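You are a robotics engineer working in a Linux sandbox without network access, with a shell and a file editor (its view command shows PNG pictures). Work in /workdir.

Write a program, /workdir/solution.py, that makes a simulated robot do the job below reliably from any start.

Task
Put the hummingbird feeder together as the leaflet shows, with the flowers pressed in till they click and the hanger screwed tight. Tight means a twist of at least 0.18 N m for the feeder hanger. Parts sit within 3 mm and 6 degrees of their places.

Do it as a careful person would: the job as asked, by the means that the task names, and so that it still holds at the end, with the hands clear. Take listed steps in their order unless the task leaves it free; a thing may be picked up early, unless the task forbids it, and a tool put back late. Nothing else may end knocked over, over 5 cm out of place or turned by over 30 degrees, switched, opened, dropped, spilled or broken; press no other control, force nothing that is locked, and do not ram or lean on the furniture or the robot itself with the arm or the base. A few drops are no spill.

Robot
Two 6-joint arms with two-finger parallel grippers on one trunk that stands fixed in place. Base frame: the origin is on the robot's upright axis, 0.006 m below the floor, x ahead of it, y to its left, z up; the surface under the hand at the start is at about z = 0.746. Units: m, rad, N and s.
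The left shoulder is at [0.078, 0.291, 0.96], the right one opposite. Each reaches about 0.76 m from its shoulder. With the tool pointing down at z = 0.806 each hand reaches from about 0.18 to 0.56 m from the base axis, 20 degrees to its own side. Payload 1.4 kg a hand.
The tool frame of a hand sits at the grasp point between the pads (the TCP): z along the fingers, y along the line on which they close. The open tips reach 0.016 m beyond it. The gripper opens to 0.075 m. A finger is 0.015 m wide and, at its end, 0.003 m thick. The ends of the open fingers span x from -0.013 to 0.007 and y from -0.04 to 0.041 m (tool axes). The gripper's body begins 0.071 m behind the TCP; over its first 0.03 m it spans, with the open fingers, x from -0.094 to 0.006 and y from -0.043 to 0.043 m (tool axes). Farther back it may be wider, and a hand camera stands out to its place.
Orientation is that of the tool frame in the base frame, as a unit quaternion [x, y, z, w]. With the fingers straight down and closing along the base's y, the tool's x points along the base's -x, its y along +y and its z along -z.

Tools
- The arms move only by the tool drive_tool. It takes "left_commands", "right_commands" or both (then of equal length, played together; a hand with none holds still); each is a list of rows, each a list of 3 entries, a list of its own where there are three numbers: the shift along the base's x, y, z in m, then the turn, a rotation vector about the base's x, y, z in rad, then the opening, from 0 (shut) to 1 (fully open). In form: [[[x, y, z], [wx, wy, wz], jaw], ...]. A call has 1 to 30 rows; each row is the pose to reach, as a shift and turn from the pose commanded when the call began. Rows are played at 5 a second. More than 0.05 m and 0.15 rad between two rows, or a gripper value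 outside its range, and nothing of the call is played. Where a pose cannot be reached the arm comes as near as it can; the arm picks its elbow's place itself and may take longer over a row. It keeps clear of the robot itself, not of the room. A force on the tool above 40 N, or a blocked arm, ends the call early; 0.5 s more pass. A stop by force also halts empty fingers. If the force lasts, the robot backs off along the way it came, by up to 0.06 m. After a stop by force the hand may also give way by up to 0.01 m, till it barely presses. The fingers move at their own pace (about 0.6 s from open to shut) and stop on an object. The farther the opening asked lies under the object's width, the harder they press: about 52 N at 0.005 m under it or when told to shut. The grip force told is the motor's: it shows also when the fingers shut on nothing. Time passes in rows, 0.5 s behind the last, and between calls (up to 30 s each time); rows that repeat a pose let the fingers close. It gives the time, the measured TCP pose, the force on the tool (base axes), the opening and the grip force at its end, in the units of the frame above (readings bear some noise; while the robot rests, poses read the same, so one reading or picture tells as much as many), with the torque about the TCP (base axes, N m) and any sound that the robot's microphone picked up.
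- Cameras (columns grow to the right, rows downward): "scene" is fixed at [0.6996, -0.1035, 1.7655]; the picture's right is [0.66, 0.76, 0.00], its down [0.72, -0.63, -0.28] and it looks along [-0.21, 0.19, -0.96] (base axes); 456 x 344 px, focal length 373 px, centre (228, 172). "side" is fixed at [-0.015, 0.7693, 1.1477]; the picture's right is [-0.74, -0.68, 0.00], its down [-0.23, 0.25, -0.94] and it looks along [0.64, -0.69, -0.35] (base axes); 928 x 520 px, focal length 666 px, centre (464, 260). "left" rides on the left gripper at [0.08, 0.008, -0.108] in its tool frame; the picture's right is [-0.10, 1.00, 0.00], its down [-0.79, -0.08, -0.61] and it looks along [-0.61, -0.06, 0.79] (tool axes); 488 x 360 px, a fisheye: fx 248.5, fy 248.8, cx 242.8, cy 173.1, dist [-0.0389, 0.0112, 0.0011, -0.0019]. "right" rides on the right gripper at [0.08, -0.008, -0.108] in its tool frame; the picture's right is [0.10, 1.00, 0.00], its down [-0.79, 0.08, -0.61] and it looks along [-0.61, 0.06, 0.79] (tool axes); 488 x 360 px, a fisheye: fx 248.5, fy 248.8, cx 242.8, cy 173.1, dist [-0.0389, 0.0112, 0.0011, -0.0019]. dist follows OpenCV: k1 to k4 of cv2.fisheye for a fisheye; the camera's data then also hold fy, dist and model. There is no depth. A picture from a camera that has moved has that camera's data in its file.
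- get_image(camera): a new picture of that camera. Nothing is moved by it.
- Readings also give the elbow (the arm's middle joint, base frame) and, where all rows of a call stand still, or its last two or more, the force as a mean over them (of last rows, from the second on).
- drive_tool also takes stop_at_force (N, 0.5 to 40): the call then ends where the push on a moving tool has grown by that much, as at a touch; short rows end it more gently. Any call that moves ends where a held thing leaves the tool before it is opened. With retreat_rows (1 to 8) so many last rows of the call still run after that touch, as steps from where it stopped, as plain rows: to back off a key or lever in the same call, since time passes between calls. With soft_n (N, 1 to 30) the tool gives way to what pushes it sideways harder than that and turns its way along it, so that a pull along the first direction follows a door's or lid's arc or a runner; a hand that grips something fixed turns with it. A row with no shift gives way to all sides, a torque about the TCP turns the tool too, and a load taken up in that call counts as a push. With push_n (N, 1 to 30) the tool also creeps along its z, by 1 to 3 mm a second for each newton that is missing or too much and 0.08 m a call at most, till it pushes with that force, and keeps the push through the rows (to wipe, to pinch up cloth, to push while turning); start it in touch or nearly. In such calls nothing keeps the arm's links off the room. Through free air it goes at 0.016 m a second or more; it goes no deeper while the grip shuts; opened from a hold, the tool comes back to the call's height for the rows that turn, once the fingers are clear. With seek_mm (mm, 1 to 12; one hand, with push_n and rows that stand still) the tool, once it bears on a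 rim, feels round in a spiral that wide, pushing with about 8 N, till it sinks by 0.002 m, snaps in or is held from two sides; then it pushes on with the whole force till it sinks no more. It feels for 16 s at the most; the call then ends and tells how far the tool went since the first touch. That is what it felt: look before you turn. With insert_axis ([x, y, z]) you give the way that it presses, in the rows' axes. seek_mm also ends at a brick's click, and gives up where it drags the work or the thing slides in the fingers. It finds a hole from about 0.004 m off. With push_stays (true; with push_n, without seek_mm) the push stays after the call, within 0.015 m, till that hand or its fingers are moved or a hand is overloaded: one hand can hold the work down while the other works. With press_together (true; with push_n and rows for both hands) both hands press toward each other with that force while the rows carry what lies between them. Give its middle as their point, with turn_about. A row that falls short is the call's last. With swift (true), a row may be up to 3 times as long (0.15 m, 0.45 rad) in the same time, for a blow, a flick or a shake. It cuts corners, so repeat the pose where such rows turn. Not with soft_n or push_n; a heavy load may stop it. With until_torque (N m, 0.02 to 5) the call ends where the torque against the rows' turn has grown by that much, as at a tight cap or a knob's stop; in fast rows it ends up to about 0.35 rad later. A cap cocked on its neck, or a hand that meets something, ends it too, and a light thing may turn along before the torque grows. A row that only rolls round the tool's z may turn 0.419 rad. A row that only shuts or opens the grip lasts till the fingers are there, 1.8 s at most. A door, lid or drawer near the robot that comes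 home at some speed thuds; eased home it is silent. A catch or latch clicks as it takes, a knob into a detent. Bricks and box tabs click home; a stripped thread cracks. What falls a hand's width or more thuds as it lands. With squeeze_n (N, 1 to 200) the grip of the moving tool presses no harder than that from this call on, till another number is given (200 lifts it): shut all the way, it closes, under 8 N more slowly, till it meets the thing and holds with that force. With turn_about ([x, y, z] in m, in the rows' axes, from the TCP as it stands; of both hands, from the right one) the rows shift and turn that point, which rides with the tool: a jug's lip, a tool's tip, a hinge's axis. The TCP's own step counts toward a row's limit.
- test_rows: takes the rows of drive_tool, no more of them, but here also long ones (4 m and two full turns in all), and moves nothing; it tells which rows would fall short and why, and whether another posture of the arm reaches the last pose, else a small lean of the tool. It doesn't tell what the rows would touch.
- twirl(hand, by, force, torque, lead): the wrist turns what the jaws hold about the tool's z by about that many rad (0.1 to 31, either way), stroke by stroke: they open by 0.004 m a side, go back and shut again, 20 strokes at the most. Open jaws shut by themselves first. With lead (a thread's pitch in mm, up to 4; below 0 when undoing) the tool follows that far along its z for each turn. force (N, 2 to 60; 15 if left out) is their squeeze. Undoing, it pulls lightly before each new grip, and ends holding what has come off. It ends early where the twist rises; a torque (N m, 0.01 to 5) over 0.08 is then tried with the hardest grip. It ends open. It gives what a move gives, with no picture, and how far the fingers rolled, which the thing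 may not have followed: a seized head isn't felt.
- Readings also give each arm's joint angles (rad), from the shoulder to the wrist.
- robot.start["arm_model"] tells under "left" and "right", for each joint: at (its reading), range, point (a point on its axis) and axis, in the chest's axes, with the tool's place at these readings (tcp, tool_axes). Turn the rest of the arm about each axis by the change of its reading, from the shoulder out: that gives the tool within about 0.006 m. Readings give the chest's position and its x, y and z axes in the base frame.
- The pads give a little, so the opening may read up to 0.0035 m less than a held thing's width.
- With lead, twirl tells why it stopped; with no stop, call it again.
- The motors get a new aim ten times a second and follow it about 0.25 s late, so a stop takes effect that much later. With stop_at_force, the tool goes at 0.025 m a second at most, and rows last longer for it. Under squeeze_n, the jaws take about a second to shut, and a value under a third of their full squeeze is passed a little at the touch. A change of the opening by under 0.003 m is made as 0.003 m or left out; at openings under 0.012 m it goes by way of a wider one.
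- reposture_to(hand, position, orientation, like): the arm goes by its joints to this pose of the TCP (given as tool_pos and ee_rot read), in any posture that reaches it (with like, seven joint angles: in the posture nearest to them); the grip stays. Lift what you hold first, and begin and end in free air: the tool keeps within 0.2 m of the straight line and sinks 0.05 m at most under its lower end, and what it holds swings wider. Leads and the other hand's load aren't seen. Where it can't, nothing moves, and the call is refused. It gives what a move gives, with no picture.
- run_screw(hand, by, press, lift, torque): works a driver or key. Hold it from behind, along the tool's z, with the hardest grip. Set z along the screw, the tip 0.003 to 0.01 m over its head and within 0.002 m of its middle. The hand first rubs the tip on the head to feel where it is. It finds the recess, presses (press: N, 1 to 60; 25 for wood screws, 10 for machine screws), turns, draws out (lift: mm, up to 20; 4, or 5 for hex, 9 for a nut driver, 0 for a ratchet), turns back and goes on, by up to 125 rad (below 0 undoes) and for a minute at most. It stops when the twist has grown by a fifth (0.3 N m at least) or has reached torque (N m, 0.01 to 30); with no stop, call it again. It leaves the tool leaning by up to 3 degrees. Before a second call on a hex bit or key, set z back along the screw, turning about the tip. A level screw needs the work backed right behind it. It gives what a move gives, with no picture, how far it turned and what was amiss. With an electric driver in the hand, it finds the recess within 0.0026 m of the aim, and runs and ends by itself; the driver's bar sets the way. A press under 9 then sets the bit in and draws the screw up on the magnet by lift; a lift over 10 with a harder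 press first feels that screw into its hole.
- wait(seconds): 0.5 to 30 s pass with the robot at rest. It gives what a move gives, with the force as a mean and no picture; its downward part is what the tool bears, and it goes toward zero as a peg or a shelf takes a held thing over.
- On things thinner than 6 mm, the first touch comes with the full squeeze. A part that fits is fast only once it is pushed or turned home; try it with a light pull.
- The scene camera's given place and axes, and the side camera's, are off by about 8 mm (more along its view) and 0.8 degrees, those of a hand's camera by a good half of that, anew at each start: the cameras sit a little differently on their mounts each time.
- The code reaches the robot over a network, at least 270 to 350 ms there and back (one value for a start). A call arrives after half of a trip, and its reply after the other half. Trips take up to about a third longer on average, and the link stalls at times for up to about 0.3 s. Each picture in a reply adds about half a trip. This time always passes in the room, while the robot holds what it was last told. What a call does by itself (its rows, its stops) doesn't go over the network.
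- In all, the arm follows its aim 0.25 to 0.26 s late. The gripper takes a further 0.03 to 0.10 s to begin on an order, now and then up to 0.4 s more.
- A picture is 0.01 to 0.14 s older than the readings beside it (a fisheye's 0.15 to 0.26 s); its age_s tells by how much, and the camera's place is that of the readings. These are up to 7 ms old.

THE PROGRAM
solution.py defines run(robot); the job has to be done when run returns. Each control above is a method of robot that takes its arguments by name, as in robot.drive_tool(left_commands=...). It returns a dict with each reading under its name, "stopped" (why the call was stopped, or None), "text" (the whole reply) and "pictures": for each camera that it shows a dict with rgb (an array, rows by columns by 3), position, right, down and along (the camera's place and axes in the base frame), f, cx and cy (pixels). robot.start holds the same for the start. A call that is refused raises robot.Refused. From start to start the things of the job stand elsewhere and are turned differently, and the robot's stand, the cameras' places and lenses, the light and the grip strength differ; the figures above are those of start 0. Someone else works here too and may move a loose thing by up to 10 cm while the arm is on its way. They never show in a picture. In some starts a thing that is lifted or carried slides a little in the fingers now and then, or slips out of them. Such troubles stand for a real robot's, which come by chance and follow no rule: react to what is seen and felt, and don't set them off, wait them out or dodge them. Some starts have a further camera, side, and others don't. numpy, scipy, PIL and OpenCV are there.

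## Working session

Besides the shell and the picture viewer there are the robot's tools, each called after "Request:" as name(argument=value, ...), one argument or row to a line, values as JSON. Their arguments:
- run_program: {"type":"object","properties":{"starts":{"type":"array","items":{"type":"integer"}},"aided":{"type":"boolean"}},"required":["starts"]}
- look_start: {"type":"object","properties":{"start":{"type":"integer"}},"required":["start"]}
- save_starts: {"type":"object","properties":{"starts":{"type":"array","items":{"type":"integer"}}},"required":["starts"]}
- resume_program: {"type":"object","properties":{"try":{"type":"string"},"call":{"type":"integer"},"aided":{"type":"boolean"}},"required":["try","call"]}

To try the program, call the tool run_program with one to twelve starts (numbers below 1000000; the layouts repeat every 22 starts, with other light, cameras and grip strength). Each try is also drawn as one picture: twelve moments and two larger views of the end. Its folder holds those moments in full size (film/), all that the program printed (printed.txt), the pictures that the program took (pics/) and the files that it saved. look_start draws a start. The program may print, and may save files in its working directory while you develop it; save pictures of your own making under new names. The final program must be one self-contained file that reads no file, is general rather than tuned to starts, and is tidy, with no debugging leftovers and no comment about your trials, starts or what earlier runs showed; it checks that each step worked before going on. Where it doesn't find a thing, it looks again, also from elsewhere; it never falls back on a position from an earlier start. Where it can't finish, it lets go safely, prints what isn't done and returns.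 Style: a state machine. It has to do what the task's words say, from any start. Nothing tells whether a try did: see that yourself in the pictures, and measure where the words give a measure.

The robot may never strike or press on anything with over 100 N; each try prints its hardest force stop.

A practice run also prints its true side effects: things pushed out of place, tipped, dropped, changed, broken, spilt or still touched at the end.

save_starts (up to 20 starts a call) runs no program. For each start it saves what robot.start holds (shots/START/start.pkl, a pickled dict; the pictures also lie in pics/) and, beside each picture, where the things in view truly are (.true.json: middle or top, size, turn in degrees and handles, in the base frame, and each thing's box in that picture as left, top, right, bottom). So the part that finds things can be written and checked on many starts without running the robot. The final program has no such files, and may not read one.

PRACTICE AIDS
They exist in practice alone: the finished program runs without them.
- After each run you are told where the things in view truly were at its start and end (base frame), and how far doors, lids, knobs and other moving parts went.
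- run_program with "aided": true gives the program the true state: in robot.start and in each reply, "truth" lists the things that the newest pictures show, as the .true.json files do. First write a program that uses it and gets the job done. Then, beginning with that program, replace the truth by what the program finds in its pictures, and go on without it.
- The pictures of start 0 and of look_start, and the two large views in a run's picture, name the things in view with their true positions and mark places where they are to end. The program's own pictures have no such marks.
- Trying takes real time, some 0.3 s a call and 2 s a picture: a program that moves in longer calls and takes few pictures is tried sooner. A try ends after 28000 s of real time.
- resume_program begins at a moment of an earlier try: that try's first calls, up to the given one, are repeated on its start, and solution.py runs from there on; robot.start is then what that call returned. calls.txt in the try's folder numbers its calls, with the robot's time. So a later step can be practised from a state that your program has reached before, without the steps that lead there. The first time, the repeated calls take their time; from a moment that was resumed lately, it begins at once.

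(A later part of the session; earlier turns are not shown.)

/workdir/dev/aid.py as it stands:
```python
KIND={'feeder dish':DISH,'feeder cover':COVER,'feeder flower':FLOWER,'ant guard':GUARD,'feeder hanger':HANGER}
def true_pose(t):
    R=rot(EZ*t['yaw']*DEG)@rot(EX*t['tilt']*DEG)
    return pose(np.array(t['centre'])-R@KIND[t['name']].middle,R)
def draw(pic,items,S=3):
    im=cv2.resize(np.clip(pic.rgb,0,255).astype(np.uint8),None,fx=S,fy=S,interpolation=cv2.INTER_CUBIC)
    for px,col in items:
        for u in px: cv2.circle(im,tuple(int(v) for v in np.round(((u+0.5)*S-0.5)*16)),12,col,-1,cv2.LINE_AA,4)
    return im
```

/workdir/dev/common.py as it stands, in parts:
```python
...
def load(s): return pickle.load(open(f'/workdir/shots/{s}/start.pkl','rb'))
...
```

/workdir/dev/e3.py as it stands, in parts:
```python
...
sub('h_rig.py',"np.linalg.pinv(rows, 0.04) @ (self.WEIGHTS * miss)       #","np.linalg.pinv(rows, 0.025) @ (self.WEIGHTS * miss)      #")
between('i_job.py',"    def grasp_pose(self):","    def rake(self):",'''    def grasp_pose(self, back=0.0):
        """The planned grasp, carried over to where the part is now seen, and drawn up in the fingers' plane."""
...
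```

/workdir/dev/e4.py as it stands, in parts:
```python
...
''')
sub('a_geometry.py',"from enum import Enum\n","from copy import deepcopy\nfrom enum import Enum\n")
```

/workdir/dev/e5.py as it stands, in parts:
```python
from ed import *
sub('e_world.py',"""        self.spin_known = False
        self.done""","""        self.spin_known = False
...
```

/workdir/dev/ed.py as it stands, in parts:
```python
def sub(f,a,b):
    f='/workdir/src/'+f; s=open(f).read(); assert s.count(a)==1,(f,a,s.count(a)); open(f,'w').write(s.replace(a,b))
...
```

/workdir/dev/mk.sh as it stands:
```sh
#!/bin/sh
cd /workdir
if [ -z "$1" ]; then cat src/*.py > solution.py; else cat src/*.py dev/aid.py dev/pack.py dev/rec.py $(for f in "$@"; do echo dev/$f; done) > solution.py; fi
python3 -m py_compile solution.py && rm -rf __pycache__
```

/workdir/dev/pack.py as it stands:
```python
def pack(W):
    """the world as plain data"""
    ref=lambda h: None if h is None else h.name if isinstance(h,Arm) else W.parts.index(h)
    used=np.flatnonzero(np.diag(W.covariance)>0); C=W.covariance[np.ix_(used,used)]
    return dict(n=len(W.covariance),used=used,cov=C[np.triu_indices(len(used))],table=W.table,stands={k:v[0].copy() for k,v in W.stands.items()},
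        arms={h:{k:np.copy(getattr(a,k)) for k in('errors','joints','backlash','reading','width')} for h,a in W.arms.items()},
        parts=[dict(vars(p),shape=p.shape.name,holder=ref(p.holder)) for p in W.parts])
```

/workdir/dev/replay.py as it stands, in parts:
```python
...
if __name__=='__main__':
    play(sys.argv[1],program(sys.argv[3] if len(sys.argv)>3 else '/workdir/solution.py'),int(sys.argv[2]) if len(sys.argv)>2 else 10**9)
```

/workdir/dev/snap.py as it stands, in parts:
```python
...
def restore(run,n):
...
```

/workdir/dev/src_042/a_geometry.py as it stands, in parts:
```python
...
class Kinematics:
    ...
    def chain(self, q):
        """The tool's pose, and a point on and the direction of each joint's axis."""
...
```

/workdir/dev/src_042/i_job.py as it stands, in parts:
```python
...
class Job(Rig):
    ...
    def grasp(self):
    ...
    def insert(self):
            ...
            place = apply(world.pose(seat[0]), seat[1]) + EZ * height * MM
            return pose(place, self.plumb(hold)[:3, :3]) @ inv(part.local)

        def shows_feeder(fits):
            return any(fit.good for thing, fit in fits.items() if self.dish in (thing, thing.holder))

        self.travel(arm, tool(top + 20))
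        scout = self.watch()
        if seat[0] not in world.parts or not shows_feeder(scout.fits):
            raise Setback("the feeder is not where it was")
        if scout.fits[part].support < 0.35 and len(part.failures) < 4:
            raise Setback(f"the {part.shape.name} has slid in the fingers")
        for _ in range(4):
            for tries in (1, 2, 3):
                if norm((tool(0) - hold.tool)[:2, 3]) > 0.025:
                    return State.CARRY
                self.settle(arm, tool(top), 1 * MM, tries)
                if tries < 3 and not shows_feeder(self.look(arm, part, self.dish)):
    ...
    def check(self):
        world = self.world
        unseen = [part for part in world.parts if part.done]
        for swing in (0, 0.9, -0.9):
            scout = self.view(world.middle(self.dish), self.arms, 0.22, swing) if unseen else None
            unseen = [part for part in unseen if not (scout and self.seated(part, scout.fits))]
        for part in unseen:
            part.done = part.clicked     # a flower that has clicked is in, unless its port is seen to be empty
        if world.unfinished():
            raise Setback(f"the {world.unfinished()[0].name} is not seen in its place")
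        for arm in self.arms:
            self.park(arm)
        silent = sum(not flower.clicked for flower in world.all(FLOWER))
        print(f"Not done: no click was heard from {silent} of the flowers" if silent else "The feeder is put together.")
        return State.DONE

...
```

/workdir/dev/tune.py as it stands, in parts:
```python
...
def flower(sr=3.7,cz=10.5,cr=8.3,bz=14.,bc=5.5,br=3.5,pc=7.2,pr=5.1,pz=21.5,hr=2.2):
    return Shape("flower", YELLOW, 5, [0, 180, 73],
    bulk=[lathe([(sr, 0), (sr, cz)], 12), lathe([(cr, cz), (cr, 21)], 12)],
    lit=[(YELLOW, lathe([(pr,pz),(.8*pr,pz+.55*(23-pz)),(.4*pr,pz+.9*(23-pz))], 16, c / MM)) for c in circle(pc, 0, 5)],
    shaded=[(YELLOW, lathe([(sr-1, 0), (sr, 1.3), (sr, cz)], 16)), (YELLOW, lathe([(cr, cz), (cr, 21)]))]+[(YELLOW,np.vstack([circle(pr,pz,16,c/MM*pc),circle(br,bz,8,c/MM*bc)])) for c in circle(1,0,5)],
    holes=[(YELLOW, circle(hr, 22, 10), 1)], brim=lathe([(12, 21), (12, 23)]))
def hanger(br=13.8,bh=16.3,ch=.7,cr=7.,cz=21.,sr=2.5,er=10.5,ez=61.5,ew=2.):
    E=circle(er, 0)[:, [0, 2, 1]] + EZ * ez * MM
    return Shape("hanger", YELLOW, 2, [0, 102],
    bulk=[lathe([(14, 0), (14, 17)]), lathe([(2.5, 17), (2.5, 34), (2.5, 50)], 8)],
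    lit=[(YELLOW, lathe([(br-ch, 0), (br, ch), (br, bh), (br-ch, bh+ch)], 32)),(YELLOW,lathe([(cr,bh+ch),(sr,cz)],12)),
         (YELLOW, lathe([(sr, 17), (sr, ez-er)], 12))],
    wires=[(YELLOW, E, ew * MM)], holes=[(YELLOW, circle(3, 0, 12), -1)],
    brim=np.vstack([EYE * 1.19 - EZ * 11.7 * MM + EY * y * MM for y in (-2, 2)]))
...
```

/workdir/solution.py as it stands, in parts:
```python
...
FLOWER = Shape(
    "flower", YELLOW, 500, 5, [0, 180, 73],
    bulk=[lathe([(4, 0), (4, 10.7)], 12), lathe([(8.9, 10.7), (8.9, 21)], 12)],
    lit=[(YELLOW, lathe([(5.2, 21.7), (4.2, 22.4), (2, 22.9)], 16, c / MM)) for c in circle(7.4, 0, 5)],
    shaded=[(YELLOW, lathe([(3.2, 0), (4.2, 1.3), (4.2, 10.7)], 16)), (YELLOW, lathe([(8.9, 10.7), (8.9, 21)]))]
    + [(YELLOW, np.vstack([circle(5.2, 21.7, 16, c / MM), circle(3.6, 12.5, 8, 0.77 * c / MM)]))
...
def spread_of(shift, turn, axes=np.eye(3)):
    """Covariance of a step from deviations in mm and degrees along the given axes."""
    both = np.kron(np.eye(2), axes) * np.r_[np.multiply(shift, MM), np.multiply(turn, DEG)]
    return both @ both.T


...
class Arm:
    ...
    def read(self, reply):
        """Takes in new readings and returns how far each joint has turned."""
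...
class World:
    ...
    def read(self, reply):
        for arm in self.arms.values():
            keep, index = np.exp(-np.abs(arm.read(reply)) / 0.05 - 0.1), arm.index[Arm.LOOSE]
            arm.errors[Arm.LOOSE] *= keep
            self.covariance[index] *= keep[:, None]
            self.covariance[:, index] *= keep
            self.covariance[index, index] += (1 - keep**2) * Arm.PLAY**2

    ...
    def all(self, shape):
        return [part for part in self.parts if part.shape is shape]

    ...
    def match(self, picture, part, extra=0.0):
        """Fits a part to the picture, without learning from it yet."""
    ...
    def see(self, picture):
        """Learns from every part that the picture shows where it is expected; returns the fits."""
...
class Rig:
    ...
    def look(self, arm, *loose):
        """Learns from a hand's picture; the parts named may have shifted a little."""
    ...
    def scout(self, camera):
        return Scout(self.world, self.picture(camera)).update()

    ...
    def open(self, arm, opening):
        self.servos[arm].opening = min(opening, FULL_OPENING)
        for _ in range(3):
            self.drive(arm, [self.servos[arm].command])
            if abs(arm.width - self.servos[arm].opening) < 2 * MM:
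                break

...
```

```bash
cd /workdir/dev; cat > e.py <<'E'
from ed import *
sub('i_job.py','''        if seat[0] not in world.parts or not shows_feeder(scout.fits):
''','''        if seat[0] not in world.parts or not (shows_feeder(scout.fits) or shows_feeder(self.look(arm, self.dish))):
''')
sub('i_job.py','silent = sum(not flower.clicked for flower in world.all(FLOWER))','silent = sum(flower.done and not flower.clicked for flower in world.all(FLOWER))')
E
python3 e.py; cat > t41.py <<'E'
from snap import *
run='042_start6028'
J,P=restore(run,62); W=J.world
W.see(P)
f=W.match(P,J.dish,spread_of([6, 6, 1], [1, 1, 6])); print(f.share,len(f.trace),f.support,f.surprise,f.good,f.step)
E
python3 t41.py; ./mk.sh; cd ..; awk 'length>120{print FILENAME": "FNR}' solution.py; python3 -m pyflakes solution.py 2>&1 | head; head -40 solution.py; grep -n -i -E "start [0-9]|trial|run [0-9]|layout|debug|truth|open\(\"|pickle" solution.py
```

```text
0.23684210526315788 81 0.8698561737547381 0.37749802722875436 True [-0.0004  0.0006  0.0004 -0.0012  0.0027 -0.0449]
python3.13: No module named pyflakes
from collections import namedtuple
from copy import deepcopy
from enum import Enum
from functools import cached_property, lru_cache, partial
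from itertools import islice, product

import cv2
import numpy as np
from scipy.spatial import ConvexHull
from scipy.spatial.transform import Rotation

# ---------------------------------------------------------------------------
# Poses (4 x 4 matrices, base frame unless the name says otherwise)
# ---------------------------------------------------------------------------
MM = 1e-3
DEG = np.pi / 180
EX, EY, EZ = np.eye(3)
HANDS = ("left", "right")
OTHER = {"left": "right", "right": "left"}
norm = np.linalg.norm


def unit(v):
    v = np.asarray(v, float)
    return v / np.maximum(np.sqrt((v * v).sum(-1, keepdims=True)), 1e-12)


def cross(a, b):
    return a[..., [1, 2, 0]] * b[..., [2, 0, 1]] - a[..., [2, 0, 1]] * b[..., [1, 2, 0]]


def skew(v):
    return np.array([[0, -v[2], v[1]], [v[2], 0, -v[0]], [-v[1], v[0], 0]], float)


def rot(v):
    """Rotation matrix of a rotation vector."""
    angle = norm(v)
    if angle < 1e-12:
        return np.eye(3)
1122:        trial, parts = deepcopy((self, parts), {id(shape): shape for shape in COUNTS})
1123:        return sum(fit.support**2 for fit in trial.see_in_turn(picture, parts).values() if fit.good)
```

```bash
cd /workdir; cat > dev/unused.py <<'E'
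import ast,collections,re
s=open('/workdir/solution.py').read(); t=ast.parse(s)
words=collections.Counter(re.findall(r'[A-Za-z_]\w*',re.sub(r'#.*|"""(.|\n)*?"""','',s)))
for n in ast.walk(t):
    if isinstance(n,(ast.FunctionDef,ast.ClassDef)) and words[n.name]<2: print('def',n.name,n.lineno)
    if isinstance(n,ast.Name) and isinstance(n.ctx,ast.Store) and words[n.id]<2: print('name',n.id,n.lineno)
    if isinstance(n,ast.Attribute) and isinstance(n.ctx,ast.Store) and words[n.attr]<2: print('attr',n.attr,n.lineno)
    if isinstance(n,ast.FunctionDef):
        loads={m.id for m in ast.walk(n) if isinstance(m,ast.Name) and isinstance(m.ctx,ast.Load)}
        for m in ast.walk(n):
            if isinstance(m,ast.Name) and isinstance(m.ctx,ast.Store) and m.id not in loads and m.id!='_': print('local',n.name,m.id,m.lineno)
        for a in n.args.args:
            if a.arg not in loads and a.arg!='self': print('arg',n.name,a.arg)
    if isinstance(n,(ast.Import,ast.ImportFrom)):
        for a in n.names:
            if words[a.asname or a.name]<2: print('import',a.name)
E
python3 dev/unused.py
```

```text
arg outline focal
def __len__ 569
local links axes 804
local learn error 901
local learn error 902
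local grasp world 2161
```

```bash
cd /workdir; sed -n 798,812p solution.py; echo ...; sed -n 893,912p solution.py; echo ...; sed -n 2158,2182p solution.py; grep -n "def outline" -A6 solution.py
```

```text
        return (kinematics.distance(camera) > 0.088 and kinematics.distance(wrist) > 0.125
                and kinematics.bearing(wrist) * self.side > -68 * DEG and norm((wrist - parked)[:2]) > 0.19)

    @lru_cache(maxsize=8)
    def links(self, joints):
        """Solids round the upper arm, the forearm, the wrist link and its motor."""
        tool, p, axes = self.kinematics.chain(joints + self.errors[self.OFFSET])
        p, wrist = apply(self.stand, p), apply(self.stand @ tool, self.kinematics.wrist)
        motor = wrist + 1.9 * (p[4] - wrist)
        links = (p[1], p[2], 48), (p[2], p[3], 45), (p[3], wrist, 42), (wrist, motor, 34)
        return [Hull(bar(*link)) for link in links]


class Part:
    """A thing; its pose is relative to its holder: the table (None), an arm or another part."""
...
        shared = self.covariance @ rows.T
        gain = shared @ np.linalg.inv(np.eye(len(rows)) + information @ rows @ shared)
        step = gain @ pull
        self.covariance -= gain @ information @ shared.T
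        self.covariance = (self.covariance + self.covariance.T) / 2
        self.table += step[self.table_index[0]]
        for arm in self.arms.values():
            arm.errors += step[arm.index]
        for error, index in self.stands.values():
            error += step[index]
        for part in self.parts:
            part.local = moved(part.local, step[part.index])

    def assume(self, rows, misses, deviations):
        weights = 1 / np.square(deviations)
        self.learn(np.atleast_2d(rows), np.diag(weights), weights * misses)

    def reset(self, part, holder, local, spread):
        """Forgets all about a part's pose and starts again from this one."""
        part.holder, part.local = holder, local
...
        return State.CHOOSE

    def grasp(self):
        world, part, arm = self.world, self.part, self.arm
        self.servos[arm].opening = self.pick.opening
        stops = ((40, 3), (24, 1.5), (12, 1.5), (0, 1.5)) if self.pick.roll else ((16, 2.5), (0, 1.2))
        for back, tolerance in np.multiply(stops, MM):
            for _ in range(3):
                self.settle(arm, self.grasp_pose(back), tolerance, 4)
                seen = self.look(arm, part)[part].support > (0.4 if back else 0.25)
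                miss = step_to(arm.tool, self.grasp_pose(back))[:3]
                if not seen or norm(miss) < 2 * tolerance:
                    break
            if not seen or norm(miss) > 3 * tolerance:
                raise Setback(f"the {part.shape.name} is not between the fingers")
        self.shut(arm)
        if not self.grips(part.shape):
            raise Setback(f"the fingers missed the {part.shape.name}")
        self.take(part)
        self.rise(arm, 0.03)
        self.draw_out(arm)
        self.look(arm, part)
        self.goal = None
        return State.CARRY if self.proper else State.SET_DOWN

381:    def outline(self, eye, focal):
382-        """Outline points seen from the eye, their outward directions and their colours."""
383-        view, distance = rot(turn_onto(EZ, self.middle - eye)), norm(self.middle - eye)
384-        pixel = distance / focal
385-
386-        def flat(points):
387-            p = (points - eye) @ view
--
527:    def outline(self, eye, focal):
528-        points, out = [], []
529-        for side in (1, -1):
530-            edge = (self.EDGE + EY * self.width / 2) * [1, side, 1]
531-            for a, b, count in zip(edge, edge[1:], (7, 8, 4, 2, 9, 10)):
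532-                p = np.linspace(a, b, count + 2)[1:-1]
533-                points.append(p)
```

```bash
cd /workdir/dev; cat > e.py <<'E'
from ed import *
sub('i_job.py','''    def grasp(self):
        world, part, arm = self.world, self.part, self.arm
''','''    def grasp(self):
        part, arm = self.part, self.arm
''')
sub('e_world.py','tool, p, axes = self.kinematics.chain(joints + self.errors[self.OFFSET])','tool, p, _ = self.kinematics.chain(joints + self.errors[self.OFFSET])')
sub('e_world.py','trial, parts = deepcopy','scratch, parts = deepcopy')
sub('e_world.py','trial.see_in_turn','scratch.see_in_turn')
sub('a_geometry.py','from collections import namedtuple\n','''"""Puts the hummingbird feeder together in the leaflet's order: dish, cover, five flowers, ant guard, hanger.

The parts are found by fitting their outlines to the pictures.  One filter (World) holds their poses together
with the errors of the arms and cameras, so that every picture refines both.  Job, at the end of this file, is
the state machine: each state does one step and checks it, and a setback leads to RECOVER.
"""
from collections import namedtuple
''')
E
python3 e.py; ./mk.sh; cd ..; awk 'length>120{print FILENAME": "FNR}' solution.py; python3 dev/unused.py; cp solution.py dev/final_043.py; rm -rf dev/src_043; cp -r src dev/src_043; tail -5 solution.py
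```

```text
arg outline focal
def __len__ 575
local learn error 907
local learn error 908
        return State.DONE


def run(robot):
    Job(robot).run()
```

Request:
run_program(
  starts=[7018,7019,7020,7021,7022,7023,7024,7025,7026,7027,7028],
)

```text
start 7018: the program ran to its end; ended at 1223 s after 601 calls; force stops 0; side effects: none; picture: runs/043_start7018/film.png
truly, at the start (base frame, m): feeder dish middle [0.564, 0.195, 0.776], turned 179.0 degrees; feeder cover middle [0.413, 0.406, 0.751], turned -171.0 degrees; ant guard middle [0.691, 0.015, 0.744], turned 79.0 degrees; feeder flower middle [0.54, 0.05, 0.747], turned 109.0 degrees; feeder flower middle [0.574, -0.005, 0.747], turned 52.0 degrees; feeder flower middle [0.377, -0.046, 0.747], turned -145.0 degrees; feeder flower middle [0.529, -0.257, 0.747], turned 62.0 degrees; feeder flower middle [0.404, -0.225, 0.747], turned -165.0 degrees; feeder hanger middle [0.384, 0.131, 0.745], turned 11.0 degrees
truly, at the end (base frame, m): feeder dish middle [0.322, 0.584, 0.776], turned -149.0 degrees; feeder cover middle [0.322, 0.584, 0.774], turned -167.0 degrees; ant guard middle [0.322, 0.584, 0.797], turned 122.0 degrees; feeder flower middle [0.351, 0.618, 0.77], turned -179.0 degrees; feeder flower middle [0.318, 0.539, 0.77], turned 179.0 degrees; feeder flower middle [0.298, 0.622, 0.77], turned 64.0 degrees; feeder flower middle [0.363, 0.566, 0.77], turned -177.0 degrees; feeder flower middle [0.278, 0.573, 0.77], turned -58.0 degrees; feeder hanger middle [0.322, 0.584, 0.842], turned -172.0 degrees
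grasp: stopped in row 7 (left hand): the held thing left the tool; the commanded pose is now the measured one
insert: stopped in row 4 (left hand): the held thing left the tool; the commanded pose is now the measured one
set_down: stopped in row 15 (left hand): the held thing left the tool; the commanded pose is now the measured one
grasp: stopped in row 7 (left hand): the held thing left the tool; the commanded pose is now the measured one
The feeder is put together.

start 7019: the program ran to its end; ended at 1356 s after 675 calls; force stops 0; side effects: none; picture: runs/043_start7019/film.png
truly, at the start (base frame, m): feeder dish middle [0.477, 0.077, 0.78], turned -88.0 degrees; feeder cover middle [0.49, 0.303, 0.755], turned -60.0 degrees; ant guard middle [0.425, -0.314, 0.747], turned -163.0 degrees; feeder flower middle [0.697, -0.206, 0.751], turned -32.0 degrees; feeder flower middle [0.57, -0.054, 0.751], turned -128.0 degrees; feeder flower middle [0.645, -0.03, 0.751], turned 26.0 degrees; feeder flower middle [0.65, -0.097, 0.751], turned 143.0 degrees; feeder flower middle [0.384, -0.239, 0.751], turned -129.0 degrees; feeder hanger middle [0.405, -0.104, 0.748], turned -45.0 degrees
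truly, at the end (base frame, m): feeder dish middle [0.342, 0.039, 0.78], turned -110.0 degrees; feeder cover middle [0.342, 0.039, 0.778], turned -118.0 degrees; ant guard middle [0.343, 0.039, 0.801], turned -128.0 degrees; feeder flower middle [0.374, 0.006, 0.774], turned 47.0 degrees; feeder flower middle [0.383, 0.059, 0.774], turned -121.0 degrees; feeder flower middle [0.336, 0.084, 0.774], turned 50.0 degrees; feeder flower middle [0.298, 0.047, 0.774], turned -180.0 degrees; feeder flower middle [0.321, -0.001, 0.774], turned -113.0 degrees; feeder hanger middle [0.342, 0.039, 0.846], turned -30.0 degrees
insert: the feeder is not where it was
insert: the feeder is not where it was
insert: the feeder is not where it was
approach: the flower is not where it was
insert: the flower does not go in
The feeder is put together.

start 7020: the program ran to its end; ended at 1053 s after 546 calls; force stops 0; side effects: none; picture: runs/043_start7020/film.png
truly, at the start (base frame, m): feeder dish middle [0.49, -0.049, 0.788], turned 84.0 degrees; feeder cover middle [0.557, 0.22, 0.763], turned -96.0 degrees; ant guard middle [0.575, -0.434, 0.756], turned 156.0 degrees; feeder flower middle [0.518, -0.185, 0.759], turned -112.0 degrees; feeder flower middle [0.433, -0.416, 0.759], turned 87.0 degrees; feeder flower middle [0.744, -0.135, 0.759], turned -86.0 degrees; feeder flower middle [0.361, -0.205, 0.759], turned -26.0 degrees; feeder flower middle [0.746, -0.068, 0.759], turned -141.0 degrees; feeder hanger middle [0.598, -0.282, 0.757], turned -10.0 degrees
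truly, at the end (base frame, m): feeder dish middle [0.29, -0.109, 0.788], turned -29.0 degrees; feeder cover middle [0.289, -0.11, 0.786], turned 100.0 degrees; ant guard middle [0.289, -0.109, 0.809], turned 88.0 degrees; feeder flower middle [0.281, -0.066, 0.782], turned 87.0 degrees; feeder flower middle [0.322, -0.141, 0.782], turned 17.0 degrees; feeder flower middle [0.329, -0.089, 0.782], turned 142.0 degrees; feeder flower middle [0.27, -0.15, 0.782], turned -128.0 degrees; feeder flower middle [0.245, -0.104, 0.782], turned -178.0 degrees; feeder hanger middle [0.29, -0.109, 0.854], turned -154.0 degrees
insert: the feeder is not where it was
The feeder is put together.

start 7021: the program ran to its end; ended at 933 s after 460 calls; force stops 0; side effects: none; picture: runs/043_start7021/film.png
truly, at the start (base frame, m): feeder dish middle [0.613, 0.114, 0.774], turned -156.0 degrees; feeder cover middle [0.552, 0.355, 0.749], turned 151.0 degrees; ant guard middle [0.456, -0.103, 0.741], turned -103.0 degrees; feeder flower middle [0.576, -0.043, 0.745], turned 48.0 degrees; feeder flower middle [0.469, -0.222, 0.745], turned -140.0 degrees; feeder flower middle [0.403, 0.128, 0.745], turned 46.0 degrees; feeder flower middle [0.371, 0.061, 0.745], turned -66.0 degrees; feeder flower middle [0.453, 0.062, 0.745], turned -76.0 degrees; feeder hanger middle [0.664, -0.259, 0.742], turned -120.0 degrees
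truly, at the end (base frame, m): feeder dish middle [0.304, -0.099, 0.774], turned 98.0 degrees; feeder cover middle [0.303, -0.098, 0.772], turned 23.0 degrees; ant guard middle [0.303, -0.099, 0.795], turned -150.0 degrees; feeder flower middle [0.3, -0.054, 0.768], turned 73.0 degrees; feeder flower middle [0.26, -0.088, 0.768], turned -154.0 degrees; feeder flower middle [0.345, -0.081, 0.768], turned -42.0 degrees; feeder flower middle [0.333, -0.132, 0.768], turned -123.0 degrees; feeder flower middle [0.28, -0.137, 0.768], turned -149.0 degrees; feeder hanger middle [0.304, -0.099, 0.84], turned -14.0 degrees
The feeder is put together.

start 7022: the program ran to its end; ended at 1070 s after 524 calls; force stops 0; side effects: none; picture: runs/043_start7022/film.png
truly, at the start (base frame, m): feeder dish middle [0.503, 0.139, 0.778], turned 176.0 degrees; feeder cover middle [0.398, 0.366, 0.753], turned 119.0 degrees; ant guard middle [0.538, -0.024, 0.745], turned -143.0 degrees; feeder flower middle [0.484, -0.281, 0.749], turned 119.0 degrees; feeder flower middle [0.529, -0.145, 0.749], turned 102.0 degrees; feeder flower middle [0.647, -0.262, 0.749], turned 119.0 degrees; feeder flower middle [0.726, -0.092, 0.749], turned -6.0 degrees; feeder flower middle [0.34, -0.072, 0.749], turned -45.0 degrees; feeder hanger middle [0.419, -0.05, 0.746], turned -31.0 degrees
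truly, at the end (base frame, m): feeder dish middle [0.314, 0.072, 0.778], turned 118.0 degrees; feeder cover middle [0.315, 0.072, 0.776], turned 21.0 degrees; ant guard middle [0.314, 0.072, 0.799], turned -139.0 degrees; feeder flower middle [0.356, 0.089, 0.772], turned -102.0 degrees; feeder flower middle [0.271, 0.083, 0.772], turned 112.0 degrees; feeder flower middle [0.29, 0.034, 0.772], turned 153.0 degrees; feeder flower middle [0.312, 0.117, 0.772], turned 44.0 degrees; feeder flower middle [0.343, 0.037, 0.772], turned -65.0 degrees; feeder hanger middle [0.314, 0.072, 0.844], turned 60.0 degrees
grasp: stopped in row 7 (right hand): the held thing left the tool; the commanded pose is now the measured one
approach: the flower is not where it was
The feeder is put together.

start 7023: the program ran to its end; ended at 763 s after 413 calls; force stops 0; side effects: none; picture: runs/043_start7023/film.png
truly, at the start (base frame, m): feeder dish middle [0.54, 0.209, 0.78], turned 91.0 degrees; feeder cover middle [0.536, 0.422, 0.755], turned 70.0 degrees; ant guard middle [0.51, -0.017, 0.748], turned -32.0 degrees; feeder flower middle [0.291, 0.061, 0.751], turned -15.0 degrees; feeder flower middle [0.515, 0.057, 0.751], turned -159.0 degrees; feeder flower middle [0.471, -0.207, 0.751], turned 160.0 degrees; feeder flower middle [0.361, 0.158, 0.751], turned 158.0 degrees; feeder flower middle [0.372, -0.144, 0.751], turned 105.0 degrees; feeder hanger middle [0.378, -0.253, 0.749], turned -38.0 degrees
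truly, at the end (base frame, m): feeder dish middle [0.353, 0.287, 0.78], turned 110.0 degrees; feeder cover middle [0.354, 0.287, 0.778], turned 56.0 degrees; ant guard middle [0.354, 0.287, 0.802], turned 0.0 degrees; feeder flower middle [0.397, 0.275, 0.774], turned 48.0 degrees; feeder flower middle [0.326, 0.322, 0.774], turned -142.0 degrees; feeder flower middle [0.355, 0.242, 0.774], turned -109.0 degrees; feeder flower middle [0.379, 0.324, 0.774], turned -155.0 degrees; feeder flower middle [0.311, 0.271, 0.774], turned 167.0 degrees; feeder hanger middle [0.353, 0.287, 0.846], turned 159.0 degrees
The feeder is put together.

start 7024: the program ran to its end; ended at 895 s after 457 calls; force stops 1, the hardest at 71 N; side effects: none; picture: runs/043_start7024/film.png
truly, at the start (base frame, m): feeder dish middle [0.39, 0.226, 0.78], turned -15.0 degrees; feeder cover middle [0.522, 0.504, 0.755], turned 24.0 degrees; ant guard middle [0.626, -0.094, 0.748], turned -133.0 degrees; feeder flower middle [0.502, 0.104, 0.751], turned 3.0 degrees; feeder flower middle [0.524, -0.124, 0.751], turned -6.0 degrees; feeder flower middle [0.596, -0.005, 0.751], turned -11.0 degrees; feeder flower middle [0.537, -0.24, 0.751], turned -119.0 degrees; feeder flower middle [0.44, 0.025, 0.751], turned -130.0 degrees; feeder hanger middle [0.335, 0.003, 0.749], turned 77.0 degrees
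truly, at the end (base frame, m): feeder dish middle [0.341, -0.143, 0.78], turned -89.0 degrees; feeder cover middle [0.341, -0.143, 0.778], turned -86.0 degrees; ant guard middle [0.341, -0.143, 0.802], turned -177.0 degrees; feeder flower middle [0.312, -0.109, 0.775], turned -81.0 degrees; feeder flower middle [0.299, -0.16, 0.775], turned 18.0 degrees; feeder flower middle [0.344, -0.188, 0.775], turned 14.0 degrees; feeder flower middle [0.384, -0.154, 0.775], turned -94.0 degrees; feeder flower middle [0.364, -0.105, 0.775], turned -106.0 degrees; feeder hanger middle [0.341, -0.143, 0.847], turned 135.0 degrees
press: stopped in row 2 (left hand): the force on the tool passed its limit at 71 N (the readings are from after the stop); the commanded pose is now the measured one
The feeder is put together.

start 7025: the program ran to its end; ended at 847 s after 439 calls; force stops 0; side effects: none; picture: runs/043_start7025/film.png
truly, at the start (base frame, m): feeder dish middle [0.377, 0.112, 0.786], turned -43.0 degrees; feeder cover middle [0.724, 0.317, 0.761], turned 100.0 degrees; ant guard middle [0.491, -0.278, 0.754], turned -126.0 degrees; feeder flower middle [0.59, -0.196, 0.757], turned -84.0 degrees; feeder flower middle [0.578, -0.125, 0.757], turned -60.0 degrees; feeder flower middle [0.546, 0.118, 0.757], turned -73.0 degrees; feeder flower middle [0.364, -0.078, 0.757], turned 40.0 degrees; feeder flower middle [0.435, -0.061, 0.757], turned 163.0 degrees; feeder hanger middle [0.655, 0.009, 0.755], turned 48.0 degrees
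truly, at the end (base frame, m): feeder dish middle [0.314, 0.079, 0.786], turned -67.0 degrees; feeder cover middle [0.313, 0.079, 0.784], turned 22.0 degrees; ant guard middle [0.313, 0.079, 0.807], turned -75.0 degrees; feeder flower middle [0.269, 0.09, 0.78], turned -81.0 degrees; feeder flower middle [0.355, 0.096, 0.78], turned -40.0 degrees; feeder flower middle [0.31, 0.124, 0.78], turned -128.0 degrees; feeder flower middle [0.342, 0.045, 0.78], turned 15.0 degrees; feeder flower middle [0.29, 0.041, 0.78], turned -172.0 degrees; feeder hanger middle [0.314, 0.079, 0.852], turned 102.0 degrees
The feeder is put together.

start 7026: the program ran to its end; ended at 842 s after 424 calls; force stops 0; side effects: none; picture: runs/043_start7026/film.png
truly, at the start (base frame, m): feeder dish middle [0.469, -0.039, 0.789], turned 60.0 degrees; feeder cover middle [0.534, 0.217, 0.764], turned -106.0 degrees; ant guard middle [0.52, -0.228, 0.756], turned -26.0 degrees; feeder flower middle [0.452, -0.383, 0.76], turned -19.0 degrees; feeder flower middle [0.577, -0.358, 0.76], turned -104.0 degrees; feeder flower middle [0.603, -0.233, 0.76], turned 158.0 degrees; feeder flower middle [0.686, -0.284, 0.76], turned -123.0 degrees; feeder flower middle [0.692, -0.177, 0.76], turned -32.0 degrees; feeder hanger middle [0.554, -0.428, 0.758], turned 169.0 degrees
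truly, at the end (base frame, m): feeder dish middle [0.325, -0.034, 0.789], turned 56.0 degrees; feeder cover middle [0.325, -0.033, 0.787], turned -159.0 degrees; ant guard middle [0.325, -0.033, 0.81], turned -15.0 degrees; feeder flower middle [0.35, 0.004, 0.783], turned 98.0 degrees; feeder flower middle [0.368, -0.045, 0.783], turned -80.0 degrees; feeder flower middle [0.283, -0.049, 0.783], turned -177.0 degrees; feeder flower middle [0.327, -0.078, 0.783], turned -67.0 degrees; feeder flower middle [0.297, 0.002, 0.783], turned -6.0 degrees; feeder hanger middle [0.325, -0.034, 0.855], turned 156.0 degrees
approach: no way to take up the flower
The feeder is put together.

start 7027: the program ran to its end; ended at 959 s after 496 calls; force stops 0; side effects: none; picture: runs/043_start7027/film.png
truly, at the start (base frame, m): feeder dish middle [0.622, 0.173, 0.782], turned 0.0 degrees; feeder cover middle [0.582, 0.402, 0.757], turned 53.0 degrees; ant guard middle [0.605, -0.02, 0.75], turned 171.0 degrees; feeder flower middle [0.396, -0.163, 0.753], turned 60.0 degrees; feeder flower middle [0.347, 0.022, 0.753], turned 68.0 degrees; feeder flower middle [0.56, -0.233, 0.753], turned -164.0 degrees; feeder flower middle [0.524, -0.253, 0.753], turned -22.0 degrees; feeder flower middle [0.322, -0.299, 0.753], turned 172.0 degrees; feeder hanger middle [0.407, 0.164, 0.751], turned 19.0 degrees
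truly, at the end (base frame, m): feeder dish middle [0.363, 0.343, 0.782], turned 1.0 degrees; feeder cover middle [0.363, 0.343, 0.78], turned 18.0 degrees; ant guard middle [0.363, 0.343, 0.804], turned -174.0 degrees; feeder flower middle [0.389, 0.307, 0.776], turned 90.0 degrees; feeder flower middle [0.32, 0.357, 0.776], turned 98.0 degrees; feeder flower middle [0.363, 0.388, 0.776], turned -119.0 degrees; feeder flower middle [0.336, 0.307, 0.776], turned 121.0 degrees; feeder flower middle [0.405, 0.357, 0.776], turned -95.0 degrees; feeder hanger middle [0.363, 0.343, 0.848], turned 148.0 degrees
The feeder is put together.

start 7028: the program ran to its end; ended at 819 s after 431 calls; force stops 0; side effects: none; picture: runs/043_start7028/film.png
truly, at the start (base frame, m): feeder dish middle [0.469, 0.11, 0.784], turned -103.0 degrees; feeder cover middle [0.448, 0.407, 0.759], turned 152.0 degrees; ant guard middle [0.536, -0.15, 0.752], turned 119.0 degrees; feeder flower middle [0.673, 0.042, 0.755], turned -82.0 degrees; feeder flower middle [0.615, 0.039, 0.755], turned -162.0 degrees; feeder flower middle [0.417, -0.146, 0.755], turned 122.0 degrees; feeder flower middle [0.348, -0.036, 0.755], turned 103.0 degrees; feeder flower middle [0.263, -0.026, 0.755], turned -24.0 degrees; feeder hanger middle [0.677, 0.18, 0.753], turned -138.0 degrees
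truly, at the end (base frame, m): feeder dish middle [0.328, 0.126, 0.784], turned 179.0 degrees; feeder cover middle [0.328, 0.126, 0.782], turned 36.0 degrees; ant guard middle [0.328, 0.126, 0.805], turned 86.0 degrees; feeder flower middle [0.365, 0.153, 0.778], turned 155.0 degrees; feeder flower middle [0.365, 0.1, 0.778], turned 164.0 degrees; feeder flower middle [0.283, 0.126, 0.778], turned 83.0 degrees; feeder flower middle [0.314, 0.169, 0.778], turned 25.0 degrees; feeder flower middle [0.314, 0.083, 0.778], turned -72.0 degrees; feeder hanger middle [0.328, 0.126, 0.85], turned -164.0 degrees
The feeder is put together.
```

```bash
cd /workdir/runs/043_start7024; ls; ls pics | wc -l; grep -n -i "stopp\|71 N" calls.txt | cut -c1-400; head -c 1500 calls.txt
```

```text
calls.txt
film
film.png
pics
printed.txt
solution.py
252
1 0.3 s get_image
2 6.9 s drive_tool
3 10.9 s drive_tool
4 11.2 s get_image
5 13.0 s drive_tool
6 13.4 s get_image
7 14.8 s drive_tool
8 15.1 s get_image
9 18.1 s drive_tool
10 18.4 s get_image
11 25.8 s drive_tool
12 26.2 s get_image
13 29.9 s drive_tool
14 30.3 s get_image
15 33.5 s drive_tool
16 33.8 s get_image
17 35.2 s drive_tool
18 35.6 s get_image
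19 39.0 s drive_tool
20 42.2 s drive_tool
21 42.6 s get_image
22 48.2 s drive_tool
23 48.5 s get_image
24 55.2 s drive_tool
25 55.5 s get_image
26 58.6 s get_image
27 63.6 s drive_tool
28 67.0 s drive_tool
29 67.5 s get_image
30 72.0 s drive_tool
31 72.3 s get_image
32 74.7 s drive_tool
33 75.0 s get_image
34 78.5 s drive_tool
35 79.8 s drive_tool
36 82.0 s drive_tool
37 82.5 s get_image
38 87.4 s drive_tool
39 87.8 s get_image
40 90.2 s drive_tool
41 92.2 s drive_tool
42 93.9 s drive_tool
43 95.2 s drive_tool
44 98.3 s drive_tool
45 98.7 s get_image
46 99.8 s get_image
47 106.7 s drive_tool
48 107.0 s get_image
49 110.4 s drive_tool
50 111.6 s drive_tool
51 112.0 s get_image
52 114.3 s drive_tool
53 114.6 s get_image
54 118.7 s drive_tool
55 120.0 s drive_tool
56 122.3 s drive_tool
57 122.6 s get_image
58 129.4 s drive_tool
59 129.7 s get_image
60 132.6 s drive_tool
61 133.0 s get_image
62 134.6 s drive_tool
63 136.0 s drive_tool
64 136.3 s get_image
65 137.9 s drive_tool
66 139.1 s drive_tool
67 140.3 s drive_tool
68 142.6 s drive_tool
69 144.0 s drive_tool
70 146.7 s drive_tool
71 149.4 s drive_tool
72 150.6 s drive_tool
```

```bash
cd /workdir/runs/043_start7024; ls pics | head -8; cat pics/$(ls pics | grep json | sed -n 3p); python3 - <<'E'
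import json,glob,numpy as np
calls=[l.split() for l in open('calls.txt')]
js=sorted(glob.glob('pics/*.json'))
print(len(js),sum(c[3]=='get_image' for c in calls))
E
```

```text
000_left.json
000_left.png
000_right.json
000_right.png
000_scene.json
000_scene.png
000_side.json
000_side.png
{"position": [0.8093, 0.184, 1.7827], "right": [-0.1733, 0.9849, 0.0], "down": [0.9061, 0.1595, -0.3919], "along": [-0.386, -0.0679, -0.92], "f": 406.8, "cx": 228.0, "cy": 172.0, "age_s": 0.026}126 122
```

```bash
cd /workdir/runs/043_start7024; cat > /workdir/dev/tl.py <<'E'
import json,glob,sys,os,numpy as np
os.chdir('/workdir/runs/'+sys.argv[1])
calls=[l.split() for l in open('calls.txt')]
js=sorted(glob.glob('pics/*.json')); js=[j for j in js if not j.startswith('pics/000')]
k=0; last=0; line=''
a,b=(int(sys.argv[2]),int(sys.argv[3])) if len(sys.argv)>2 else (0,9999)
for c in calls:
    t=float(c[1])
    if c[3]=='get_image':
        d=json.load(open(js[k]))
        if a<=int(c[0])<=b: print(c[0],t,line,js[k][5:-5],np.round(np.array(d['position'])*1000).astype(int))
        k+=1; line=''
    else: line+=f'{t-last:.1f} '
    last=t
E
python3 /workdir/dev/tl.py 043_start7024 70 345
```

```text
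74 154.1 1.6 1.2 1.2 2.3 1.4 2.7 2.7 1.2 3.1  093_left [305 -33 925]
75 154.9  094_scene [ 809  184 1783]
78 167.7 7.7 4.7  098_right [325  23 907]
80 172.6 4.6  100_right [324  26 873]
82 175.4 2.5  102_right [324  27 857]
86 183.2 3.5 1.7 2.1  107_right [324  25 880]
88 187.3 3.7  109_right [ 247 -164  906]
90 190.7 3.0  112_right [ 247 -165  885]
93 193.9 1.6 1.3  115_right [ 247 -165  885]
101 205.4 1.7 1.2 1.2 2.3 1.3 1.4 2.1  124_right [ 248 -164  902]
110 222.5 3.5 2.1 2.0 1.9 1.7 1.8 2.3 1.5  135_right [ 271 -182  915]
111 223.2  136_scene [ 809  184 1783]
113 227.4 3.9  138_right [ 418 -249  893]
115 231.4 3.8  140_right [ 420 -249  858]
117 234.3 2.6  142_right [ 418 -248  841]
121 241.7 3.4 1.3 2.3  147_right [ 416 -249  868]
123 245.9 3.7  149_right [ 268 -214  900]
125 249.0 2.8  151_right [ 264 -215  872]
128 252.5 1.8 1.3  155_right [ 264 -215  871]
138 268.4 1.7 1.2 1.3 2.3 1.4 3.1 1.2 1.2 2.1  166_right [ 262 -217  889]
147 283.9 2.7 2.1 1.2 2.2 1.6 1.7 2.3 1.4  176_right [ 276 -213  916]
148 284.8  177_scene [ 809  184 1783]
150 288.4 3.2  179_right [ 410 -158  896]
152 292.4 3.6  181_right [ 410 -158  860]
154 295.1 2.4  183_right [ 410 -157  844]
158 302.0 3.0 1.2 2.3  188_right [ 408 -158  871]
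160 307.2 4.7  190_right [ 205 -249  906]
162 311.0 3.4  192_right [ 202 -254  880]
164 312.9 1.6  194_right [ 200 -254  879]
176 335.3 1.7 1.2 1.3 2.3 1.4 3.1 3.1 3.1 1.5 1.3 2.1  207_right [ 201 -256  895]
185 350.6 2.3 2.1 1.3 2.1 1.7 1.7 2.3 1.4  217_right [ 209 -252  916]
186 351.2  218_scene [ 809  184 1783]
188 356.2 4.7  220_right [482 -75 864]
191 361.5 3.7 1.3  223_right [479 -72 830]
193 364.2 2.4  225_right [479 -72 814]
197 371.5 3.4 1.2 2.3  230_right [481 -74 842]
199 376.2 4.4  232_right [ 273 -309  876]
201 380.4 3.8  234_right [ 268 -310  855]
203 382.4 1.7  236_right [ 268 -308  855]
212 395.3 1.7 1.3 1.2 2.2 1.5 1.2 1.4 2.0  246_right [ 265 -309  867]
221 411.1 3.1 2.1 1.2 2.1 1.6 1.6 2.3 1.5  255_right [ 277 -285  917]
222 411.9  256_scene [ 809  184 1783]
225 425.3 7.1 5.9  259_left [523 125 941]
227 429.8 4.1  261_left [523 123 908]
231 435.1 2.3 1.2 1.5  266_left [524 125 891]
235 442.1 3.0 1.3 2.2  270_left [524 127 919]
237 451.1 8.6  272_left [264 326 789]
238 451.9  273_left [264 326 789]
244 462.8 2.6 2.1 1.6 1.2 3.0  280_left [264 327 810]
245 463.6  281_scene [ 809  184 1783]
247 469.3 5.4  283_left [325 202 952]
249 476.5 6.9  285_left [323 200 921]
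252 480.6 2.6 1.2  288_left [324 200 905]
256 488.1 3.4 1.3 2.3  292_left [323 201 932]
258 493.5 5.1  295_left [233   7 867]
260 496.9 2.9  297_left [233   5 850]
263 500.1 1.6 1.3  300_left [232   3 852]
270 510.1 1.6 2.0 1.5 1.2 1.3 2.1  307_left [231   3 865]
283 537.3 3.1 2.1 1.2 1.3 2.0 1.6 1.7 1.2 1.7 1.2 6.8 3.0  321_right [ 160 -135  945]
284 542.4  322_scene [ 809  184 1783]
285 543.1  323_left [ 140  353 1056]
287 545.9 2.5  325_right [ 190 -208  950]
288 546.9  326_scene [ 809  184 1783]
290 551.6 4.3  328_right [ 503 -133  863]
292 555.8 3.8  330_right [ 502 -131  832]
294 558.4 2.3  332_right [ 501 -131  815]
298 566.4 3.5 1.8 2.2  336_right [ 499 -132  840]
300 570.8 4.0  338_right [ 237 -196  919]
302 574.4 3.3  340_right [ 236 -196  896]
305 577.8 1.7 1.4  344_right [ 237 -196  897]
316 597.9 1.9 1.2 1.3 2.3 2.4 1.5 3.1 1.6 1.4 3.1  355_right [ 239 -198  918]
317 598.8  356_scene [ 809  184 1783]
319 607.6 8.5  358_right [268  14 947]
322 613.1 3.9 1.2  361_right [266  13 910]
325 617.1 2.4 1.3  364_right [265  13 893]
329 624.2 3.2 1.2 2.3  368_right [267  13 921]
331 634.4 9.8  371_right [ 351 -284  788]
332 635.1  372_right [ 351 -284  788]
338 646.2 2.6 2.1 1.7 1.2 3.1  378_right [ 353 -287  809]
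339 647.0  379_scene [ 809  184 1783]
341 651.1 3.7  381_right [ 403 -290  913]
343 655.2 3.7  383_right [ 401 -290  878]
```

```bash
cd /workdir/runs/043_start7024; python3 - <<'E'
import cv2,numpy as np
ims=[cv2.imread(f'pics/{n}.png') for n in ('295_left','300_left','307_left','321_right','325_right','323_left')]
ims=[cv2.resize(i,(610,450)) for i in ims]
cv2.imwrite('/workdir/dev/a.png',np.vstack([np.hstack(ims[:3]),np.hstack(ims[3:])]))
E
cd /workdir/dev; ./mk.sh trace.py
```

```text
(no output)
```

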